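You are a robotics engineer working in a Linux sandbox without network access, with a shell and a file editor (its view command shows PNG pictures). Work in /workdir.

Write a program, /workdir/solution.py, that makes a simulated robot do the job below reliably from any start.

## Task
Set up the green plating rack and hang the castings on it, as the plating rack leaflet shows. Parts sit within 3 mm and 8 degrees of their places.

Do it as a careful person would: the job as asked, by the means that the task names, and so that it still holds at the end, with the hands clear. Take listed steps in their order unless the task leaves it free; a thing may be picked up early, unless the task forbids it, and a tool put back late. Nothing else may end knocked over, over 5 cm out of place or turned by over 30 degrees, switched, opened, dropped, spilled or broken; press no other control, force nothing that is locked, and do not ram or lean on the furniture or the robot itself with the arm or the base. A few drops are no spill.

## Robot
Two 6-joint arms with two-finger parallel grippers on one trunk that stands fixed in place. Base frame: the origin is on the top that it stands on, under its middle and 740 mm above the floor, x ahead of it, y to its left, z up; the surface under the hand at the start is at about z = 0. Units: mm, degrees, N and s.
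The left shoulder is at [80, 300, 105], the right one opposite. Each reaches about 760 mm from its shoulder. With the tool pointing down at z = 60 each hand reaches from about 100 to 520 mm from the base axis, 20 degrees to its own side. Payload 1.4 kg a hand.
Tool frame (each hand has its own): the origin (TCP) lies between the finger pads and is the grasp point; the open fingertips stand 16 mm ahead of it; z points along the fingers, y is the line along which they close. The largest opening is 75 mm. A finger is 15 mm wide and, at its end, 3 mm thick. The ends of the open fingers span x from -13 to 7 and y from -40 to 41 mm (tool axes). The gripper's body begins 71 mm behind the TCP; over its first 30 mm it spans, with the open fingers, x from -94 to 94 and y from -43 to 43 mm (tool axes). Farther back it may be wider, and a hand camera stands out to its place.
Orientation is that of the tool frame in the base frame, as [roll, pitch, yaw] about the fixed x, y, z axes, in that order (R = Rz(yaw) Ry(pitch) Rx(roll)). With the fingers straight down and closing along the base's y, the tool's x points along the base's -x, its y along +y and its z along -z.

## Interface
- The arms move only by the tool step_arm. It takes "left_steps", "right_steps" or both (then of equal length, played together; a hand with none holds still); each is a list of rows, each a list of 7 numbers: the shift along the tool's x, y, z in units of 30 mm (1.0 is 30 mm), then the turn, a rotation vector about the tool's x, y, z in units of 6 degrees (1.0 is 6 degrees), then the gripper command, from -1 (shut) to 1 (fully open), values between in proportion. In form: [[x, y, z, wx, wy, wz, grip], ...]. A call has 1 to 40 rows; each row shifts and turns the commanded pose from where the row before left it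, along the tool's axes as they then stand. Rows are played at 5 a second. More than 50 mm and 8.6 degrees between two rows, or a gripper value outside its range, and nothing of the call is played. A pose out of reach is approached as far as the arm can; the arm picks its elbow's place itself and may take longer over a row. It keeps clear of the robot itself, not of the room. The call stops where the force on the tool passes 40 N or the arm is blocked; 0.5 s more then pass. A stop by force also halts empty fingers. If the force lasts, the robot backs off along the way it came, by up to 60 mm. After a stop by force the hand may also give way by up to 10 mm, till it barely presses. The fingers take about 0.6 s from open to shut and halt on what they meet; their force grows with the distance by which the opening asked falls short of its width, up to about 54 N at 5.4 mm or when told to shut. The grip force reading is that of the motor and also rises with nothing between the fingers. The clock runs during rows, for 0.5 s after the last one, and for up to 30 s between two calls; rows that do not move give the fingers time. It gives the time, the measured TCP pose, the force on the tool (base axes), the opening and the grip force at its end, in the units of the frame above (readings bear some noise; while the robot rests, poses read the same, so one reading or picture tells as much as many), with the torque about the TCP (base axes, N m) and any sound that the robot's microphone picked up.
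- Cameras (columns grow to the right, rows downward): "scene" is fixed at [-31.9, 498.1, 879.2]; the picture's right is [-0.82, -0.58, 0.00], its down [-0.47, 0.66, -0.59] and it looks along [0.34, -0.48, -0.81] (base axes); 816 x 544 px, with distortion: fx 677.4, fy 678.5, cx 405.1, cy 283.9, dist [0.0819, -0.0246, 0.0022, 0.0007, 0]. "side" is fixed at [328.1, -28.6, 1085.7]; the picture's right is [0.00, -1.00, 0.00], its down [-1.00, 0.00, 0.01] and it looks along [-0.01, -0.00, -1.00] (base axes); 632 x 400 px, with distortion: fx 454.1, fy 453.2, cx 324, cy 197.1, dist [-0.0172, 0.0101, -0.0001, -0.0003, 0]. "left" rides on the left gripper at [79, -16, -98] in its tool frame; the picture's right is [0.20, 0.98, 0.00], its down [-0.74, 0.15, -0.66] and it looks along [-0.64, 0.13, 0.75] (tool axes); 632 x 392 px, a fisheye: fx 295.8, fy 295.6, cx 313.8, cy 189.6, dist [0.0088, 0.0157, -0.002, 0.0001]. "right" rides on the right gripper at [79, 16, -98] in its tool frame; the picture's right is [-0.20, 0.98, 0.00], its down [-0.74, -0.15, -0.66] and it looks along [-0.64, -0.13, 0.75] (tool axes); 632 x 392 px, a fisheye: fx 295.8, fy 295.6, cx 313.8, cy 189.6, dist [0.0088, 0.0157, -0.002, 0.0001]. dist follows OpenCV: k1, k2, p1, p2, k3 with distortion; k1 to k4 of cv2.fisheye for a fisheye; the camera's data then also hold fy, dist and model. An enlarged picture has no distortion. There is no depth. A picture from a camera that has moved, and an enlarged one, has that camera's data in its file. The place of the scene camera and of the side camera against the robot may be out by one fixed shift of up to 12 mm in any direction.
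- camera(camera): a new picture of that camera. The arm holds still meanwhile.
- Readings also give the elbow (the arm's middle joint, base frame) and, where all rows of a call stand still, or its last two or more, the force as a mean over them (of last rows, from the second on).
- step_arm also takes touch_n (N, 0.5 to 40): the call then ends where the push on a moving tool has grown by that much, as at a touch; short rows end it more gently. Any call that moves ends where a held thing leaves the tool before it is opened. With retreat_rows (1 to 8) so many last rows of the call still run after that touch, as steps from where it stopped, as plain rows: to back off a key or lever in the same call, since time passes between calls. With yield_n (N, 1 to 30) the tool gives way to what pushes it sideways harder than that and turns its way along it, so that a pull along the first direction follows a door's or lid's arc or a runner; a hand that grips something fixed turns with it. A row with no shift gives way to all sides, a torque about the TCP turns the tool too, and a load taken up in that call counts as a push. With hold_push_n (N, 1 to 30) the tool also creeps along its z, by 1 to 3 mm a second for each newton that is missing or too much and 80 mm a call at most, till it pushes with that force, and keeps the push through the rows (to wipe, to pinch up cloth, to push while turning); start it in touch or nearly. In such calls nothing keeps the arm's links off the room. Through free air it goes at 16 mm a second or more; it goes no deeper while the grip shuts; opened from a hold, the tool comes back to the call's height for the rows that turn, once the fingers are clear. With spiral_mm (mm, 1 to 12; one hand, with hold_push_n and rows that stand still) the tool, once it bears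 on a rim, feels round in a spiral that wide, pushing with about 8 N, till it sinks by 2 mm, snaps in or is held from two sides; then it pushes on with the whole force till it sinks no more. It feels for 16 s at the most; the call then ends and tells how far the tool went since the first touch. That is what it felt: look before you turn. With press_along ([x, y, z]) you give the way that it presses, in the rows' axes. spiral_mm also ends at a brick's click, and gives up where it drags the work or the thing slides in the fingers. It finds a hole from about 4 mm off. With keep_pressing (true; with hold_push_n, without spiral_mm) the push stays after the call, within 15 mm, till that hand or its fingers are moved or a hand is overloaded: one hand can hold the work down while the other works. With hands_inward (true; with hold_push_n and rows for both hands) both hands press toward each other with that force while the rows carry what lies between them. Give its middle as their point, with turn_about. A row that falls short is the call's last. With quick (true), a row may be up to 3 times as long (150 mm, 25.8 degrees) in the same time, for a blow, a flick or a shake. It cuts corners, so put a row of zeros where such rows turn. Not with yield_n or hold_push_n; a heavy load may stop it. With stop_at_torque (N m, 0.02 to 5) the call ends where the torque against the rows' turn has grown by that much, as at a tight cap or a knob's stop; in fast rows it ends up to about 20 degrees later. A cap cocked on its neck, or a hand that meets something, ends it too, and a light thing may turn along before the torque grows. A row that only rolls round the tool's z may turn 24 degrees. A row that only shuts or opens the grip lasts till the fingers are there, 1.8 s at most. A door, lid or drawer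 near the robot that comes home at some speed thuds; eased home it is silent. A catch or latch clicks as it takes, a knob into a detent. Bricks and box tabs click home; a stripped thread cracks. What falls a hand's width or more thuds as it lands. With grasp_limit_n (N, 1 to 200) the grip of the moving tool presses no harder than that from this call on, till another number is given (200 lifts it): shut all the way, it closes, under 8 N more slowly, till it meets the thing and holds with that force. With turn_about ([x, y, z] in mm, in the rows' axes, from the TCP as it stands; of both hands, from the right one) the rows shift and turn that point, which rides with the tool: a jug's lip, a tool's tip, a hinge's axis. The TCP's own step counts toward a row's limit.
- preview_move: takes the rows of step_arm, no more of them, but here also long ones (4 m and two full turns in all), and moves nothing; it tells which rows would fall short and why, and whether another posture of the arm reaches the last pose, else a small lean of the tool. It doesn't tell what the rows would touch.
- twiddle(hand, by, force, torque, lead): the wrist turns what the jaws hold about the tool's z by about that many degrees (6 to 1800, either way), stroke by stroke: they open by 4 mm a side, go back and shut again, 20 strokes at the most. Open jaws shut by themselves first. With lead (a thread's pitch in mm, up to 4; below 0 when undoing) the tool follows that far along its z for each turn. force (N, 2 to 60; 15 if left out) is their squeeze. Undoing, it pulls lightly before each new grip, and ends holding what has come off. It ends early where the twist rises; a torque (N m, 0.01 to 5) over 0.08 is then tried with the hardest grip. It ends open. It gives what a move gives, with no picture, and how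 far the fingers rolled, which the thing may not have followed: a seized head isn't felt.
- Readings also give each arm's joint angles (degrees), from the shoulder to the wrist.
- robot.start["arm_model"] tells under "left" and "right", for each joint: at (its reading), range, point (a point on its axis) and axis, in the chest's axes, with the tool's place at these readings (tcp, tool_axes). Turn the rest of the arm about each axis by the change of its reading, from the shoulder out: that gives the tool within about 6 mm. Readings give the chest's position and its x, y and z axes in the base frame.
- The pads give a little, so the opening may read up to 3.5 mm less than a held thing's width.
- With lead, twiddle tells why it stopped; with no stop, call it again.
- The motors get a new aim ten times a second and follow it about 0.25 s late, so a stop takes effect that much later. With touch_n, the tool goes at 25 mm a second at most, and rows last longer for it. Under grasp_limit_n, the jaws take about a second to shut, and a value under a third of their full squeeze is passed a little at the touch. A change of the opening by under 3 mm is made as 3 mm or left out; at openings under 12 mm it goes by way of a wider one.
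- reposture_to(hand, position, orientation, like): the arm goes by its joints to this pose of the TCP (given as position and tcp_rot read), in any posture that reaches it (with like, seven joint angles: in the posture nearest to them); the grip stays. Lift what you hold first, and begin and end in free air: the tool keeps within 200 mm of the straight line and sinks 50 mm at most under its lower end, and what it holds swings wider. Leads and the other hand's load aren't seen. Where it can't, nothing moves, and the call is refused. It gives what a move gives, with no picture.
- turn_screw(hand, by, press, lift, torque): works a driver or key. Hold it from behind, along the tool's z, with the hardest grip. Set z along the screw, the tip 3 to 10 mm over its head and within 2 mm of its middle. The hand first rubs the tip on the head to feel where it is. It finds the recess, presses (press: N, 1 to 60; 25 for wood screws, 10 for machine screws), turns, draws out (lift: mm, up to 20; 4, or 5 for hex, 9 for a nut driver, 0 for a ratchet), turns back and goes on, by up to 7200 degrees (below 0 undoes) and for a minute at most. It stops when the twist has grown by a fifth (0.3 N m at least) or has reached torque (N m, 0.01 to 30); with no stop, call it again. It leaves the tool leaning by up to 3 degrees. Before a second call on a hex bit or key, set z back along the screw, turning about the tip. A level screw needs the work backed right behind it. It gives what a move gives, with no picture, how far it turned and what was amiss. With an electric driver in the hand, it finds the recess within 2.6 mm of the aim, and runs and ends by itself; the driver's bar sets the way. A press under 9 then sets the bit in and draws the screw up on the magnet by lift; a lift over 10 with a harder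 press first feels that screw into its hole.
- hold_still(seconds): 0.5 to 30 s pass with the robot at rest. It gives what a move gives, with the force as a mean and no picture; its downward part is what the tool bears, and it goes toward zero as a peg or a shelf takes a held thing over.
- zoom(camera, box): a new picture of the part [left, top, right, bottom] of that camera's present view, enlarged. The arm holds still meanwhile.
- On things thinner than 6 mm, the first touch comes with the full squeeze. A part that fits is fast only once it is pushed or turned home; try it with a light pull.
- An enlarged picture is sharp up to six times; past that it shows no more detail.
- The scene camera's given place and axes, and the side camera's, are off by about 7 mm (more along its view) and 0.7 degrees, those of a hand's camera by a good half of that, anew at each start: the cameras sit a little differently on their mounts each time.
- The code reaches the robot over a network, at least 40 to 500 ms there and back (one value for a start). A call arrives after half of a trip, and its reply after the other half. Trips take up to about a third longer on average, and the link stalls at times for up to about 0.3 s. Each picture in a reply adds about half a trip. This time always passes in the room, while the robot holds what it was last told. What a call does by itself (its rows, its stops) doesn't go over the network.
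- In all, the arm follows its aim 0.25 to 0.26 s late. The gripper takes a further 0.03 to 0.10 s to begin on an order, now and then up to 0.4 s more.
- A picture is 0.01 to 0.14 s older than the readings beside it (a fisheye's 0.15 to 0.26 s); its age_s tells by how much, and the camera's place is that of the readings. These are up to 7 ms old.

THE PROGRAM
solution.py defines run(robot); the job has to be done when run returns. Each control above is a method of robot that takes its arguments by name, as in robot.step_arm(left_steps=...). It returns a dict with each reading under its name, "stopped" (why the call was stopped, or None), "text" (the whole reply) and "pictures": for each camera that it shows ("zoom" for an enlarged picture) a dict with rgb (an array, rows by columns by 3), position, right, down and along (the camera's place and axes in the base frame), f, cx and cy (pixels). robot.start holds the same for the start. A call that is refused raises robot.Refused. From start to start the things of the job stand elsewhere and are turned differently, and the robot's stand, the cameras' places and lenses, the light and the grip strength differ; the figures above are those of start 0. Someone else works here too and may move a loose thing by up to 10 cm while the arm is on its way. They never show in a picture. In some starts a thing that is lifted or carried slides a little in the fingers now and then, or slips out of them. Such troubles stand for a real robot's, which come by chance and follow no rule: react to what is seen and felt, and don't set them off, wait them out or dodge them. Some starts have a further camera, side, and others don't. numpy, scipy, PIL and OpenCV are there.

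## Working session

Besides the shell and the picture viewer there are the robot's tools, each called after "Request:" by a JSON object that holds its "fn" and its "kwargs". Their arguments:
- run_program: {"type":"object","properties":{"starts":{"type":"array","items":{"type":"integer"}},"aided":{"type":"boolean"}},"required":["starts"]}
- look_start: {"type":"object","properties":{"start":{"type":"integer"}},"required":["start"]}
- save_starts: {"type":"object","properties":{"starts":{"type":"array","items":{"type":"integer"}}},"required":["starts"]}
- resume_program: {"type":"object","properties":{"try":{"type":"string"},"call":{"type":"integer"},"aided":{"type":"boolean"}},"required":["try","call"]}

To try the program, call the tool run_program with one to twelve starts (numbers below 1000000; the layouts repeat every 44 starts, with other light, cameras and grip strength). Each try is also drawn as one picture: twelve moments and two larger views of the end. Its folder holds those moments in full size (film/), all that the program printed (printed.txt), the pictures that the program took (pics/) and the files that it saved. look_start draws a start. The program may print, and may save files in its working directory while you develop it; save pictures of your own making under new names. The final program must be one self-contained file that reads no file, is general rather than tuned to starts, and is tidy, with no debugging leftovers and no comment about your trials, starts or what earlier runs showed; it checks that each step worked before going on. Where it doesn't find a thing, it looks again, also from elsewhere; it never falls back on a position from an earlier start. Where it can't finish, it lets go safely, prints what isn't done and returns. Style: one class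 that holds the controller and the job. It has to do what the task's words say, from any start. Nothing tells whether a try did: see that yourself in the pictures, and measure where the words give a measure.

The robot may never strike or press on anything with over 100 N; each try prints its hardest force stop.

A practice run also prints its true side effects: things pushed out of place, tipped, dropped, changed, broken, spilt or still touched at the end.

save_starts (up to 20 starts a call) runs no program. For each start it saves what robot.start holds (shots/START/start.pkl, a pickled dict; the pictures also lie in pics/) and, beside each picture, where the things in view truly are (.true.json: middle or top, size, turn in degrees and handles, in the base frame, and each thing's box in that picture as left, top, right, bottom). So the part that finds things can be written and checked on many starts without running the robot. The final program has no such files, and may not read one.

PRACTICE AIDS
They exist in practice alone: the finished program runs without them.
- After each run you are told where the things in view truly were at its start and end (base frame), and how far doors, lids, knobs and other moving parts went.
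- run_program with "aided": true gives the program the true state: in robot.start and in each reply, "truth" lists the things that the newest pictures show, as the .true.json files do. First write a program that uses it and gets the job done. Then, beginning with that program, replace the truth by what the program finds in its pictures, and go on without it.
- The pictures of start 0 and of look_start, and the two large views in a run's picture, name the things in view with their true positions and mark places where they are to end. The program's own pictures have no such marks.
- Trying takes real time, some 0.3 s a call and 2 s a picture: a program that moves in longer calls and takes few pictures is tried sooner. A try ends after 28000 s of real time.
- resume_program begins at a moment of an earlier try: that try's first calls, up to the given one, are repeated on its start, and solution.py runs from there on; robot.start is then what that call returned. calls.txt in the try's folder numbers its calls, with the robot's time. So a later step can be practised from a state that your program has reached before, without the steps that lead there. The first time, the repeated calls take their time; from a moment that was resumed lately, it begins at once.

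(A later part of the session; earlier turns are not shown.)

```bash
cd /workdir && cat > e1.py <<'E'
from ed import *
rep("        nodes = np.array(ends + [q for q in nodes[2:] if leeway(q) > 3 and","        spare = min(3, leeway(np.array(ends)).min() - .1)\n        nodes = np.array(ends + [q for q in nodes[2:] if leeway(q) > spare and")
E
python3 e1.py; cat > a32.py <<'E'
# reach of horizontal bar grasps
from fake import *
j=make('23');print(j.errors[-3:],[ (t.pose[:2,3].round(),round(heading(t.pose))) for t in j.loose('bar')])
j.things=[j.rack];j.clutter_depth[:]=-200;j.errors[:54]=0
for s in j.seats[:2]: j.note('bar',s.pose);t=j.things[-1];t.seat=s;s.thing=t;t.on_rack=s.pose
G={(al,tilt,end):grasp(frame(0,end*al,0)@frame(ry=-90)@frame(rz=-90*end),tilt,1,12,18,0) for al in (0,52,-52) for tilt in (-30,-15,0,15,30,45) for end in (1,-1)}
for x,y,rz in ((381,-273,0),(459,71,0),(480,0,0),(480,130,0),(400,-170,0),(400,200,0),(350,60,0),(300,0,0)):
    j.errors[-3:]=x,y,rz;j.carry_along()
    for n in (2,1,0):
        s=j.seats[n];keep=j.things;j.things=keep[:n+1]
        old=[r.cost for a in j.arms for g in GRASPS['bar'] if (r:=j.best_seating(a,s,g))]
        R=sorted((r.cost,a.name[0],k) for a in j.arms for k,g in G.items() if (r:=j.best_seating(a,s,g)));j.things=keep
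        print((x,y),n,'old',len(old),round(min(old,default=99)),'new',len(R),' '.join(f'{a}{k[0]}/{k[1]}/{k[2]}:{c:.0f}' for c,a,k in R[:7]))
E
python3 a32.py
```

```text
[ 381. -273.   -1.] [(array([407., -94.]), 84), (array([367., -33.]), 89), (array([363.,  18.]), 91)]
(381, -273) 2 old 0 99 new 10 l52/15/1:12 l-52/0/-1:12 l0/0/-1:12 l52/0/1:15 l0/15/1:16 r-52/0/-1:32 r52/15/1:36
(381, -273) 1 old 4 2 new 6 l52/15/1:12 l-52/0/-1:13 l0/0/-1:15 l0/15/1:38 l52/0/1:39 l52/0/-1:40
(381, -273) 0 old 16 1 new 7 l52/45/1:12 l-52/-15/-1:12 l-52/-30/-1:12 l52/-30/-1:13 l0/45/1:13 l52/30/1:35 l0/-15/-1:36
(459, 71) 2 old 0 99 new 24 l-52/0/-1:9 l0/0/-1:9 l52/15/1:9 l52/0/1:9 l52/0/-1:9 l0/15/1:9 l0/0/1:9
(459, 71) 1 old 11 1 new 22 l0/0/1:9 r-52/0/1:9 l-52/15/1:9 l52/0/-1:9 r52/15/-1:9 l-52/0/1:9 r0/0/1:9
(459, 71) 0 old 19 0 new 14 r-52/30/-1:9 r0/15/-1:9 r-52/15/-1:9 r52/0/-1:9 r52/0/1:9 r0/0/-1:9 r-52/0/-1:9
(480, 0) 2 old 0 99 new 24 l-52/0/-1:9 r-52/0/1:9 l0/0/-1:9 r0/0/1:9 l52/15/1:9 r52/15/-1:9 l52/0/1:9
(480, 0) 1 old 10 1 new 24 l0/0/-1:9 r0/0/1:9 l52/15/1:9 r52/15/-1:9 l52/0/1:9 r52/0/-1:9 l0/15/1:9
(480, 0) 0 old 18 0 new 18 l0/0/1:9 r0/0/-1:9 l-52/0/1:9 r-52/0/-1:9 l-52/15/1:9 r-52/15/-1:9 l52/-15/1:10
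(480, 130) 2 old 0 99 new 24 l-52/0/-1:9 l0/0/-1:9 l52/0/1:9 l52/0/-1:9 l52/15/1:9 l0/15/1:9 l0/0/1:9
(480, 130) 1 old 5 1 new 21 l-52/0/1:9 l0/0/1:9 l52/15/-1:9 l-52/15/1:9 r-52/0/1:9 r52/15/-1:9 r0/0/1:9
(480, 130) 0 old 17 1 new 19 r52/-30/1:9 r0/30/-1:9 r-52/30/-1:9 r52/-15/1:9 r52/15/-1:9 r0/15/-1:9 r-52/15/-1:9
(400, -170) 2 old 0 99 new 21 r0/0/-1:9 r-52/15/-1:9 r-52/0/-1:9 r52/15/1:9 r52/0/1:9 r0/15/1:10 r52/0/-1:10
(400, -170) 1 old 14 1 new 10 l-52/0/-1:10 l52/15/1:10 l0/15/1:10 l0/0/-1:10 l-52/15/1:10 l52/0/1:11 r-52/0/-1:11
(400, -170) 0 old 19 1 new 14 l52/-30/-1:10 l0/30/1:10 l0/-15/-1:10 l52/-15/-1:10 l0/45/1:10 l52/15/1:10 l52/30/1:11
(400, 200) 2 old 0 99 new 20 l0/0/1:9 l-52/0/1:9 l52/15/-1:9 l-52/15/1:9 r-52/0/1:11 r52/15/-1:11 r0/0/1:11
(400, 200) 1 old 13 1 new 9 r-52/0/1:11 r52/15/-1:11 r0/15/-1:11 r0/0/1:11 r52/0/-1:11 r52/0/1:11 r-52/15/-1:12
(400, 200) 0 old 19 1 new 16 r0/45/-1:10 r52/-30/1:10 r52/30/-1:11 r0/30/-1:11 r0/-15/1:11 r52/-15/1:11 r-52/-15/1:11
(350, 60) 2 old 10 1 new 20 l0/0/-1:9 l52/0/1:9 l0/15/1:9 l52/0/-1:9 r-52/0/1:9 l-52/15/1:9 l0/0/1:9
(350, 60) 1 old 19 0 new 15 r52/15/-1:9 r0/15/-1:9 r-52/15/-1:9 l-52/15/1:9 l0/0/1:10 r0/0/1:10 r-52/0/1:10
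(350, 60) 0 old 21 0 new 0 
(300, 0) 2 old 14 1 new 18 l52/15/1:9 r52/15/-1:9 l0/15/1:9 r0/15/-1:9 l-52/15/1:9 r-52/15/-1:9 l0/0/-1:9
(300, 0) 1 old 18 0 new 4 l52/15/1:33 r52/15/-1:33 l0/15/1:35 r0/15/-1:35
(300, 0) 0 old 22 0 new 0 
```

```bash
cd /workdir && cat t.py && wc -l src/*.py && cat mk.sh && python3 chk.py
```

```text
NOSIDE=True;MAXBAD=14;ATTEMPTS=10
def main(j):
    j.run()
   124 src/p0.py
   186 src/p1.py
   316 src/p2.py
   467 src/p3.py
   456 src/p4.py
   635 src/p5.py
  2184 total
#!/bin/bash
# mk.sh [test file] : dev build;  mk.sh final : clean build
cd /workdir
if [ "$1" = final ]; then cat src/p*.py > solution.py; else cat src/p*.py src/over.txt src/dbg.txt ${1:-t.py} > solution.py; fi
python3 -m py_compile solution.py && wc -l solution.py
undefined set() unused set()
{'setback'} unused {'_'}
```

```bash
cd /workdir && cat src/p3.py
```

```text
# ---------------------------------------------------------------- the job's parts, seats and grasps

def seats():
    """The leaflet's steps in order: each part's kind, its pose in the rack's frame and the bar that it hangs on.

    A large hoop beside a pocket is let go off the middle of its prong, which leaves room for the outer finger.
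    """
    def seat(kind, pose, base=None):
        outer = (kind == 'large hoop') * np.fix(pose[1, 3] / PRONGS[-1])
        return Bag(kind=kind, pose=pose, aim=pose @ frame(0, -4 * outer, 1.2 * abs(outer)), base=base, thing=None, attempts=0)

    bars = [seat('bar', frame(x, 0, top - POCKET_DEPTH + 9)) for x, top in POCKETS]
    castings = [seat(kind, bar.pose @ frame(-13.5, y, -7 - np.sqrt((radius - WALL) ** 2 - 2.5 ** 2)), bar)
                for (kind, radius), bar in zip(RADIUS.items(), bars[::-1]) for y in np.take(PRONGS, [3, 0, 2, 1] if kind == 'large hoop' else [3, 2, 1, 0])]
    return bars + castings + [seat('hook', frame(POST_X, y, POST_TOP + 6.9)) for y in (POST_Y, -POST_Y)]


def resting(kind):
    """The ways in which a part lies on a level top, the usual one first."""
    if kind in RADIUS:
        return [frame(z=RADIUS[kind]), frame(z=3.5, ry=90)]
    if kind == 'hook':
        return [frame(z=6.5, rx=96), frame(z=6.5, rx=-96)]
    return [frame(z=9), frame(z=3, ry=90), frame(z=9.3, ry=-150)]


def grasp(at, tilt, pad_x, pad_z, width, cost, askew=np.eye(4)):
    """A tool pose in a part's frame: down on to `at`, tilted toward its x, with that spot of the pads on it.

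    Fingers that come `askew` turn the part square with them as they close; `righting` is that turn in the tool's frame.
    """
    tool = frame(ry=180 - tilt) @ frame(-pad_x, 0, -pad_z)
    return Bag(pose=at @ askew @ tool, width=width, cost=cost, righting=inv(tool) @ askew @ tool)


def righted(way):
    return Bag(pose=way.pose @ inv(way.righting), width=way.width)


def grasps(kind):
    if kind in RADIUS:
        deep = {'ring': (.5, 11), 'medium hoop': (1, 12), 'large hoop': (0, 11.8)}[kind]
        ways = [(tilt, *deep) for tilt in (45, 39, 32, 54, 20, 5, -15)]
        ways += [(62, -2.3, 13.7), (70, -1.5, 14.2), (80, -.5, 14), (90, 1, 13.7)]
        return [grasp(np.eye(4), *way, 2 * RADIUS[kind], abs(way[0] - 43) / 10) for way in ways]
    if kind == 'bar':
        ways = [(60, 14), (60, 24), (60, 2), (55, -12), (45, 14), (45, 25), (45, 34), (30, 34), (35, 40), (25, 45), (15, 49)]
        return [grasp(frame(0, end * along, max(1.5, tilt / 2 - 20), rz=-90 * end), tilt, 1, 12, 6,
                      abs(tilt - 14) / 15 + (60 - along) / 15) for along, tilt in ways for end in (1, -1)]
    return [grasp(frame(rx=90 * face) @ frame(rz=90 * face * end), tilt, 1 + 1.5 * end, 13, 11.8, abs(tilt + 20) / 15)
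            for tilt in (-20, -10, 0, 15) for face in (1, -1) for end in (1, -1)]


def shifting_grasps(kind):
    """Further grasps, which serve only to move a part out of a narrow place."""
    if kind in RADIUS:
        return ([grasp(frame(z=RADIUS[kind] - 2, rz=90), tilt, 1, 12.5, 7, 2) for tilt in (0, 30, -25)]
                + [grasp(frame(z=RADIUS[kind] - 4, rz=90), 0, 0, 11.5, 7, 16 + abs(lean) / 5, frame(rz=turn) @ frame(rx=lean))
                   for turn in (0, -30, 30) for lean in (0, -18, 18) if turn or lean]
                + [grasp(np.eye(4), -32, .5, 11, 2 * RADIUS[kind], 3)])
    if kind == 'bar':
        ways = [(0, 0), (0, -20), (30, 0), (30, -20), (55, -10), (95, -10), (-85, 25), (-105, 14), (-105, 40)]
        return [grasp(frame(0, -end * along, 1.5, rz=-90 * end), tilt, 1, 12, 6, 1 + abs(along) / 20)
                for along, tilt in ways for end in (1, -1)]
    spots = [(frame(), 11.8, 0)] + [(spot, 5.6, lean) for lean in (0, -25, 25) for spot in (
        frame(z=-18), frame(z=20), frame(3.8, 0, 35.2, ry=45), frame(13, 0, 39, ry=90), frame(26, 0, 22))]
    return [grasp(spot @ frame(rz=lean) @ frame(rx=90 * face) @ frame(rz=90 * end), tilt, 1 + tilt / 15, 14, width,
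                  1 + abs(tilt) / 30 + 3 * (width < 6) + abs(lean) / 12)
            for spot, width, lean in spots for tilt in (0, -30, 35) for face in (1, -1) for end in (1, -1)]


def likenesses(kind):
    """The turns that leave a part as it is."""
    if kind not in RADIUS:
        return np.eye(4)[None]
    return np.array([frame(rz=flip) @ frame(rx=roll) for flip in (0, 180) for roll in range(0, 360, 9)])


PARTS = ['bar', *RADIUS, 'hook']
GRASPS = {kind: grasps(kind) for kind in PARTS}
TURNING_GRASPS = [grasp(frame(z=2, rz=way), tilt, 1.5, 12, 11.8, abs(tilt - 45) / 15)
                  for tilt in (45, 35, 60) for way in (0, 90, -90, 180)]
SHIFTING_GRASPS = {kind: GRASPS[kind] + shifting_grasps(kind) for kind in PARTS}
LIKENESSES = {kind: likenesses(kind) for kind in PARTS}
TRAY_SLOTS = [(kind, frame(x, y, 5 + RADIUS[kind])) for kind, y in (('medium hoop', -3.8), ('large hoop', 52.2))
              for x in (-60, -20, 20, 60)]

SPARE_OPENING = {False: 14., True: 10.}  # on the table and at the rack
BACK_OFF = 28.
ATTEMPTS = 12
FAILED_MEASURES = (ArithmeticError, IndexError, ValueError, cv2.error)  # what a picture without a measurable thing may raise
TIGHT = 20.  # the cost of a reach that leaves no margin
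THREADING = {'ring': 9.5, 'medium hoop': 11., 'large hoop': 11.}  # how high a casting is held to pass the prong's lip
SEAT_PLAY = {'bar': [2., 1., .5], 'hook': [3., 3., 6.], **dict.fromkeys(RADIUS, [1., 1., 6.])}  # likely turns
PARKED = np.array([0., -25, 110, 80, 0, 0])
MAST = np.array([[np.interp(z, [90, 570, 760], [0, -168, -120]), 0, z, 48 if z < 60 else 32] for z in range(0, 760, 30)])
FEET = np.array([[60, side * y, z, 50] for side in (1, -1) for y, z in ((235, 30), (365, 30), (300, 60), (300, 130))])
# An arm's errors: joint offsets, sag and play, then the tool's pose and the foot's place.
ARM_SIGMAS = np.r_[[2.] * 6, [.15] * 6, [.12] * 6, [1.5] * 3, [.4] * 3, [3.] * 3]
ARM_GUESS = np.r_[[0.] * 12, [-.14, -.04, -.04, -.12, -.14, -.18], [0.] * 9]
# A joint's lag: its friction, the friction's growth with load, its sag under the arm's weight and under a bar's;
# then the drift of the command.
LAG_GUESS = np.r_[.38, .17, .45, .54, .63, .58, 0, .12, .07, .28, .33, 0, 0, -.026, -.028, -.04, -.06, 0,
                  0, .03, .047, .35, .48, .45, 0, 0, 0]
LAG_SIGMAS = np.r_[[.13] * 6, 0, .02, .03, .08, .1, 0, [.03] * 6, 0, .012, .015, .1, .1, .1, [.3] * 3]
WEIGHT = {'bar': 1., 'hook': .17, **dict.fromkeys(RADIUS, .05)}
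LEAST_STEP = np.array([.12, .35, .25, .15, .15, .15])  # friction lets no joint move by less
REACH = np.array([7., 7, 6, 4, 4, 2.5])  # mm for a degree of each joint
HOME_GROUND = CORNERS[::2, :2] * [400, 385] + [140, 0]  # what the arms cover at the start
MAP_LOW, MAP_HIGH, MAP_CELL = np.array([-40, -800]), np.array([800, 800]), 4
MAP_CELLS = np.mgrid[MAP_LOW[0]:MAP_HIGH[0]:MAP_CELL, MAP_LOW[1]:MAP_HIGH[1]:MAP_CELL, 0:1][..., 0].transpose(1, 2, 0)


def map_cells(points):
    return tuple(np.clip((points[:, :2] - MAP_LOW) / MAP_CELL + .5, 0, np.subtract(MAP_CELLS.shape[:2], 1)).astype(int).T)


def cheapest(options):
    return min(options, key=lambda option: option.cost, default=None)


class Setback(Exception):
    """A step did not work out; the job looks again and goes on."""


class PlatingRackJob:
    def __init__(self, robot):
        self.robot = robot
        self.lenses = dict(robot.start['pictures'])
        self.fixed = {name: self.given_pose(lens) for name, lens in self.lenses.items() if name in ('scene', 'side')}
        size = len(ARM_GUESS)
        self.arms = [self.new_arm('left', 1, slice(0, size)), self.new_arm('right', -1, slice(size, 2 * size))]
        self.read(robot.start)
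        self.errors = np.r_[ARM_GUESS, ARM_GUESS, 0, 0, 0]  # those of both arms, then the rack's x, y and heading
        self.errors_cov = np.diag(np.square(np.r_[ARM_SIGMAS, ARM_SIGMAS, 15, 15, 2]))
        self.seats = seats()
        self.rack = Bag(kind='frame', pose=np.eye(4), seat=None)
        self.things = []
        self.tries = []
        self.empty_places = []
        self.set_aside = []
        self.busy = None
        self.in_doubt = True
        self.searched_all = False
        self.overviews = []
        self.backdrops = {}
        self.clutter_depth = np.full((MAP_HIGH - MAP_LOW) // MAP_CELL, -200., np.float32)
        self.clutter_tall = np.zeros(self.clutter_depth.shape, bool)
        self.open_table = np.zeros(self.clutter_depth.shape, bool)
        self.walls = ConvexHull(HOME_GROUND).equations
        self.arm_room = 30.
        self.daring = 0.  # how much of its margins a hand may use up to get at a part in a narrow place

    @staticmethod
    def given_pose(lens):
        pose = frame(*lens['position'])
        pose[:3, :3] = Rotation.from_matrix(np.array([lens['right'], lens['down'], lens['along']]).T).as_matrix()
        return pose

    def new_arm(self, name, side, part):
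        start = self.robot.start
        tool = frame(*start[name + '_position'])
        tool[:3, :3] = Rotation.from_euler('xyz', start[name + '_tcp_rot'], degrees=True).as_matrix()
        q = angles_for(side, tool)
        return Bag(name=name, side=side, part=part, q=q, aim=q.copy(), play=np.zeros(6), grip=75., opening=75.,
                   mount=inv(tool) @ self.given_pose(self.lenses[name]), mount_cov=spread([2.2, 2.2, 4.5, .2, .2, .3]),
                   trim=np.eye(4), lag=LAG_GUESS, lag_cov=np.diag(np.square(LAG_SIGMAS)), told=None,
                   held=None, hold=None, first_hold=None, width=0., in_step=False, way_out=[], body_room=12., bumps=[])

    # ------------------------------------------------------------ moving an arm

    def read(self, reply):
        for arm in self.arms:
            arm.told = [float(angle) for angle in reply[arm.name + '_joint angles']]
            q = (np.delete(arm.told, 2) - [0, 0, 0, 0, 90, 0]) * [-arm.side, 1, 1, 1, -arm.side, -arm.side]
            frames = chain(arm.side, q)
            rows = jacobian(frames, frames[-1, :3, 3])[:3]
            q += rows.T @ np.linalg.solve(rows @ rows.T + np.eye(3), reply[arm.name + '_position'] - frames[-1, :3, 3])
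            arm.play = np.clip(arm.play + np.where(abs(q - arm.q) > .08, q - arm.q, 0) / .18, -1, 1)
            arm.q, arm.opening = q, reply[arm.name + '_gripper_width']

    def tool_pose(self, arm, q=None, errors=None):
        """Where the tool truly is, now or at the joint readings q."""
        q, play = (arm.q, arm.play) if q is None else (q, 0)
        own = (self.errors if errors is None else errors)[arm.part]
        true = q + own[:6] + own[6:12] * gravity(chain(arm.side, q)) + own[12:18] * play
        return frame(*own[24:]) @ chain(arm.side, true)[-1] @ frame(*own[18:24]) @ arm.trim

    def solve(self, arm, pose):
        """The joint readings at which the tool truly has this pose."""
        q = ideal = angles_for(arm.side, pose)
        for _ in range(3):
            if leeway(q) > -10:
                q = q + ideal - angles_for(arm.side, self.tool_pose(arm, q))
        return q

    @staticmethod
    def lag_terms(arm, q, way):
        """What each joint's lag depends on, and the covariance of what that leaves open."""
        frames = chain(arm.side, q)
        load, drift = gravity(frames), np.linalg.pinv(jacobian(frames, frames[-1, :3, 3]))[:, :3]
        burden = WEIGHT[arm.held.kind] * jacobian(frames, (frames[-1] @ arm.hold)[:3, 3])[2] if arm.held else np.zeros(6)
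        return (np.hstack([np.diag(way), np.diag(way * abs(load)), np.diag(load), np.diag(burden), drift]),
                .5 ** 2 * drift @ drift.T + np.diag(np.square([.04, .08, .08, .14, .13, .14])))

    def lag(self, arm, q, way):
        """How far each joint comes to rest behind its command."""
        return self.lag_terms(arm, q, way)[0] @ arm.lag

    def learn_lag(self, arm, way):
        arm.lag_cov[-3:, -3:] += .15 ** 2 * np.eye(3)
        terms, noise = self.lag_terms(arm, arm.q, way)
        moved = way != 0
        terms, surprise = terms[moved], (arm.aim - arm.q - terms @ arm.lag)[moved]
        weight = inv(terms @ arm.lag_cov @ terms.T + noise[moved][:, moved])
        gain = arm.lag_cov @ terms.T @ weight
        arm.lag = arm.lag + gain @ surprise / max(1, np.sqrt(surprise @ weight @ surprise / 15))
        arm.lag_cov -= gain @ terms @ arm.lag_cov

    def play_rows(self, arm, aims, **options):
        poses = [chain(arm.side, q)[-1] for q in [arm.aim] + aims]
        rows = [[*map(float, twist(inv(a) @ b) / [30, 30, 30, 6, 6, 6]), arm.grip / 37.5 - 1]
                for a, b in zip(poses, poses[1:])]
        for first in range(0, len(rows), 40):
            reply = self.robot.step_arm(**{arm.name + '_steps': rows[first:first + 40]}, **options)
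            self.read(reply)
            arm.aim = aims[first:first + 40][-1]
            halted = reply['stopped'] or 'short' in reply['text']
            if halted and 'left the tool' not in reply['text'] or 'leant' in reply['text']:
                arm.bumps.append(arm.q)
            if halted:
                arm.in_step, self.busy = False, None
                if 'other arm' in reply['text']:
                    self.arm_room = min(self.arm_room + 8, 54)
                if "robot's body" in reply['text']:
                    arm.body_room = min(arm.body_room + 6, 30)
                raise Setback(f"the {arm.name} arm stopped: {reply['stopped'] or 'a row fell short'}")

    def drive(self, arm, path, pace=30., free=True):
        """Moves smoothly through these joint readings, by up to `pace` mm a row, aiming ahead by the joints' lag."""
        self.get_in_step(arm)
        aims, lengths, q, play, slack = [arm.aim], [0.], arm.q, arm.play, self.errors[arm.part][12:18]
        for target in path:
            change = target - q - slack * play
            way = np.sign(change) * (abs(change) > .6 * LEAST_STEP)
            before, q, play = q, np.where(way, target - slack * way, q), np.where(way, way, play)
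            taut = before + self.lag(arm, before, .7 * way)
            aims.append(np.where(way * (aims[-1] - taut) > 0, aims[-1], taut))
            aim, least = q + self.lag(arm, q, way), aims[-1] + np.clip(q - before, -.4, .4) * .7
            aims.append(np.clip(np.where(way * (least - aim) > 0, least, aim), LOWEST, HIGHEST))
        for a, b in zip(aims, aims[1:]):
            poses = [chain(arm.side, q)[-1] for q in np.linspace(a, b, 7)]
            steps = np.array([twist(inv(c) @ d) for c, d in zip(poses, poses[1:])]) * [1, 1, 1, 5, 5, 5]
            lengths.append(lengths[-1] + 6 * norm(steps.reshape(-1, 3), axis=1).max() + 1e-6)
        times = np.linspace(0, 1, 4 + int(1.5 * lengths[-1] / pace))[1:]
        along = lengths[-1] * np.r_[times ** 2 * (3 - 2 * times), 1]
        self.play_rows(arm, list(np.array([np.interp(along, lengths, column) for column in np.transpose(aims)]).T))
        self.learn_lag(arm, free * way * (way * (arm.q - before) > .25))

    def glide(self, arm, poses, pace=8., free=True):
        """Moves the tool through these poses in straight lines."""
        here, path = self.tool_pose(arm), []
        for pose in poses:
            change = twist(inv(here) @ pose)
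            shares = np.linspace(0, 1, 2 + int(max(norm(change[:3]) / 30, norm(change[3:]) / 6)))[1:]
            path += [self.solve(arm, here @ frame(*share * change)) for share in shares]
            here = pose
        if leeway(np.array(path)).min() < -1:
            raise Setback(f'out of reach of the {arm.name} arm')
        self.drive(arm, path, pace, free)

    def settle(self, arm, target, about, tolerance, free=True):
        """Nudges the fewest joints until the tool is at `target`, within a tolerance that holds in the frame `about`."""
        rider, tolerance, misses = inv(target) @ about, np.array(tolerance, float), [np.inf] * 3
        for _ in range(6 if free else 3):
            here = self.tool_pose(arm) @ rider
            miss = twist(inv(here) @ about) / tolerance
            misses.append(norm(miss))
            if abs(miss).max() < 1 or misses[-1] > .9 * misses[-4 if free else -3]:
                return
            rows = np.kron(np.eye(2), here[:3, :3].T) @ jacobian(chain(arm.side, arm.q), here[:3, 3]) / tolerance[:, None]
            choices, noise = [(miss @ miss, np.zeros(6))], self.lag_terms(arm, arm.q, np.zeros(6))[1]
            for used in list(itertools.product((False, True), repeat=6))[1:]:
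                step = np.linalg.lstsq(rows * used, miss, rcond=None)[0] * used
                step = np.sign(step) * np.maximum(abs(step), LEAST_STEP)
                choices.append((np.sum((miss - rows @ step) ** 2) + .6 * np.sum(rows * used @ noise * rows * used), step))
            step = min(choices, key=lambda choice: choice[0])[1]
            if not step.any():
                return
            self.drive(arm, [arm.q + self.errors[arm.part][12:18] * arm.play + step], 5., free)

    def set_grip(self, arm, opening):
        self.get_in_step(arm)
        arm.grip = float(np.clip(opening, 0, 75))
        self.play_rows(arm, [arm.aim] * 3)

    def get_in_step(self, arm, afresh=False):
        """Gives the arm a command that is known exactly, since rows only count from the last one and drift."""
        if arm.in_step and not afresh:
            return
        aim, doubt = np.clip(arm.q, LOWEST + .5, HIGHEST - .5), 0.
        pose = chain(arm.side, aim)[-1]
        turned = Rotation.from_matrix(pose[:3, :3]).as_euler('xyz', degrees=True)
        try:
            self.read(self.robot.reposture_to(hand=arm.name, position=pose[:3, 3].tolist(),
                                              orientation=turned.tolist(), like=arm.told))
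        except self.robot.Refused:
            if arm.in_step:
                return
            doubt = 6.
        arm.aim, arm.in_step, arm.lag = aim, True, np.r_[arm.lag[:-3], 0, 0, 0]
        arm.lag_cov[-3:], arm.lag_cov[:, -3:] = 0, 0
        arm.lag_cov[-3:, -3:] = doubt ** 2 * np.eye(3)

    # ------------------------------------------------------------ keeping clear

    def body_balls(self, arm, q, tool, opening, first_link=10):
        hand = hand_balls(arm.side, round(opening))
        return np.vstack([np.c_[apply(tool, hand[:, :3]), hand[:, 3]], link_balls(chain(arm.side, q))[first_link:]])

    def other(self, arm):
        return self.arms[arm.side > 0]

    def robot_balls(self, arms):
        """Balls that cover the mast and, with the room that the robot keeps around them, these arms as they stand."""
        balls = np.vstack([np.zeros((0, 4))] + [self.body_balls(arm, arm.q, self.tool_pose(arm), 75, 0) for arm in arms])
        balls[balls[:, 3] < 1, 3] = 20
        return np.vstack([MAST, balls[balls[:, 3] > 6] + [0, 0, 0, self.arm_room]])

    def body_gap(self, arm, q):
        """The distance from the open hand to its upper arm, to the feet of arms and mast, and to former stops."""
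        frames = chain(arm.side, q)
        hand, own = self.body_balls(arm, q, frames[-1], 75, -5), np.vstack([link_balls(frames)[:10], MAST[:4], FEET])
        return min([(cdist(hand[:, :3], own[:, :3]) - hand[:, 3:] - own[:, 3]).min()]
                   + [norm((q - bump) * REACH) / 2 - 10 for bump in arm.bumps])

    def clutter_gap(self, balls, cautious):
        """The distance to things that are not the job's.  They are taken to slope, or to be sheer if `cautious`."""
        depth, tall = self.clutter_depth[map_cells(balls)], self.clutter_tall[map_cells(balls)]
        above = np.where(tall, balls[:, 2] - 330 if cautious else (balls[:, 2] - 12 - 1.45 * depth) / 1.76, np.inf)
        return (np.maximum(-depth, np.minimum(above, balls[:, 2] - 22)) - balls[:, 3]).min()

    def gaps(self, balls, others, ignored=(), enough=10., cautious=False):
        """The distances from these balls to the table, the walls, the clutter, the balls `others` and each thing."""
        sides = (-balls[:, :2] @ self.walls[:, :2].T - self.walls[:, 2]).min(1, initial=1e3) - .6 * balls[:, 3]
        low, high = (balls[:, :3] - balls[:, 3:]).min(0), (balls[:, :3] + balls[:, 3:]).max(0)
        others = others[box_distance(others[:, :3] - (low + high) / 2, (high - low) / 2) < others[:, 3] + enough]
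        gaps = [(balls[:, 2] - balls[:, 3]).min(), (sides - balls[:, 3]).min(),
                *(self.clutter_gap(balls, sheer) for sheer in range(1 + cautious)),
                (cdist(balls[:, :3], others[:, :3]) - balls[:, 3:] - others[:, 3]).min(initial=enough)]
        for thing in self.things:
            shape = SHAPES[thing.kind]
            middle, size = apply(thing.pose, shape.middle), abs(thing.pose[:3, :3]) @ shape.half + 25
            near = (middle + size > low).all() and (middle - size < high).all() and all(thing is not x for x in ignored)
            gaps.append(gap_to(shape, thing.pose, balls, enough) if near else enough)
        return np.minimum(enough, gaps)

    def gap(self, *arguments, **options):
        return self.gaps(*arguments, **options).min()

    def gaps_at(self, arm, q, others, cautious):
        """The same for an arm and its load at the joint readings q, and its hand's distance to the robot's body."""
        tool = self.tool_pose(arm, q)
        balls = self.body_balls(arm, q, tool, max(arm.grip, arm.opening))
        if arm.held:
            load = SHAPES[arm.held.kind].balls
            balls = np.vstack([balls, np.c_[apply(tool @ arm.hold, load[:, :3]), load[:, 3]]])
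        return np.r_[self.gaps(balls, others, [arm.held], 16., cautious), min(16., self.body_gap(arm, q) + 10 - arm.body_room)]

    def route(self, arm, goal, cautious):
        """Joint readings that lead to the goal clear of everything, or None."""
        others = self.robot_balls([self.other(arm)])
        ends = [arm.q, goal]
        end_gaps = [self.gaps_at(arm, q, others, cautious) for q in ends]
        rng = np.random.default_rng(len(self.tries))
        nodes = ends + [q + [0, -lift, fold, 0, 0, 0] for q in ends for lift in (7, 15, 28) for fold in (-10, 0, 18)]
        nodes += [q + [swing, -lift, 0, 0, 0, 0] for q in ends for swing, lift in itertools.product((-6, 6), (3, 20))]
        nodes += [np.r_[q[0], PARKED[1:4] + [0, -raised, 0], q[4:] * roll] for q in ends for raised in (0, 25) for roll in (0, 1)]
        nodes += [arm.q + (goal - arm.q) * share + rng.normal([0, -15, -5, 0, 0, 0], [12, 14, 18, 15, 12, 15])
                  for share in np.linspace(0, 1, 40)]
        nodes += [self.solve(arm, frame(-back, 0, up) @ self.tool_pose(arm, q) @ frame(z=-out))
                  for q in ends for back, up, out in ((0, 45, 0), (0, 100, 0), (0, 0, 50), (0, 0, 110), (70, 30, 0))]

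        def has_room(q):
            needed = np.min([gaps - 2 + norm((q - end) * REACH) / 8 for gaps, end in zip(end_gaps, ends)], 0)
            needed = np.minimum(needed, 13 if cautious else np.minimum(2 + needed / 4, 9))
            return (self.gaps_at(arm, q, others, cautious) >= needed).all()

        spare = min(3, leeway(np.array(ends)).min() - .1)
        nodes = np.array(ends + [q for q in nodes[2:] if leeway(q) > spare and q[1] > PARKED[1] - 8 and has_room(q)])
        lengths = cdist(nodes * REACH, nodes * REACH) + 25
        cleared = set()

        def is_clear(a, b):
            if all(map(has_room, rng.permutation(np.linspace(nodes[a], nodes[b], 2 + int(lengths[a, b] / 18))[1:-1]))):
                cleared.add((a, b))
            else:
                lengths[a, b] = lengths[b, a] = np.inf
            return (a, b) in cleared

        for _ in range(250):
            following, path = dijkstra(lengths, indices=1, return_predecessors=True)[1], [0]
            if following[0] < 0:
                break
            while path[-1] != 1:
                path.append(following[path[-1]])
            if all(leg in cleared or is_clear(*leg) for leg in zip(path, path[1:])):
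                return list(nodes[path[1:]])
        return None

    def travel(self, arm, goal, grip=None, insist=True):
        """Goes to these joint readings by a clear way; if it insists, the other arm has to swing out of that."""
        if leeway(goal) < 0:
            raise Setback(f'out of reach of the {arm.name} arm')
        arm.grip = arm.grip if grip is None else float(grip)
        path = self.route(arm, goal, True) or self.route(arm, goal, False)
        if not path and insist:
            self.park(self.other(arm), -50 * arm.side, insist=False)
            path = self.route(arm, goal, False)
        if not path:
            raise Setback(f'no clear way for the {arm.name} arm')
        self.drive(arm, path, 24. if arm.held else 36.)

    @staticmethod
    def idle_swing(arm, rack):
        toward = rack[:2, 3] - np.multiply(JOINTS[0][0][:2], [1, arm.side])
        return np.degrees(np.arctan2(toward[1], toward[0])) + 42 * arm.side

    def stand_by(self, arm, postures, others=None, insist=True):
        """Brings an arm to the first of these postures for which there is room."""
        others = self.robot_balls([self.other(arm)]) if others is None else others
        goal = max(postures, key=lambda q: self.gaps_at(arm, q, others, True).min())
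        if abs(goal - arm.q).max() > 4:
            self.travel(arm, goal, insist=insist)

    def park(self, arm, swing=None, others=None, insist=True):
        """Folds an arm up, facing as near to `swing` as there is room; by default away from the rack."""
        swing = self.idle_swing(arm, self.rack.pose) if swing is None else swing
        self.stand_by(arm, [PARKED + [swing + turn, 0, -raised, 0, 0, 0] for turn in sorted(range(-60, 61, 15), key=abs)
                            for raised in (0, 25)], others, insist)

    def uncover(self, place):
        """Parks the arms where they hide from the fixed cameras the fewest seats of a rack at that place."""
        rays = np.vstack([np.linspace(camera[:3, 3], apply(place, seat.pose[:3, 3]), 40)
                          for camera in self.fixed.values() for seat in self.seats])
        postures = [PARKED + [swing, 30 * lean, -40 * lean, 0, 0, 0] for swing in range(-105, 106, 15) for lean in (0, 1)]

        def cost(arm, q):
            balls = self.body_balls(arm, q, self.tool_pose(arm, q), 0, 0)
            hidden = (cdist(rays, balls[:, :3]) < balls[:, 3] + 20).reshape(len(rays) // 40, -1).any(1)
            return hidden.sum() + abs(q[0] - self.idle_swing(arm, place)) / 40 + q[1] / 15

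        for arm in self.arms:
            self.stand_by(arm, sorted(postures, key=functools.partial(cost, arm)))

    def room_for(self, arm, tool):
        """The balls that the other arm has to keep clear of when this one goes to that pose."""
        return np.vstack([self.robot_balls([arm]), self.body_balls(arm, self.solve(arm, tool), tool, 75) + [0, 0, 0, self.arm_room + 18]])

    def make_way(self, arm, tool):
        """Parks the other arm unless it is idle and well clear of where this one is going."""
        idle, others = self.other(arm), self.room_for(arm, tool)
        if self.busy is not arm or self.gaps_at(idle, idle.q, others, False).min() < 15:
            self.park(idle, others=others)
        self.busy = arm
```

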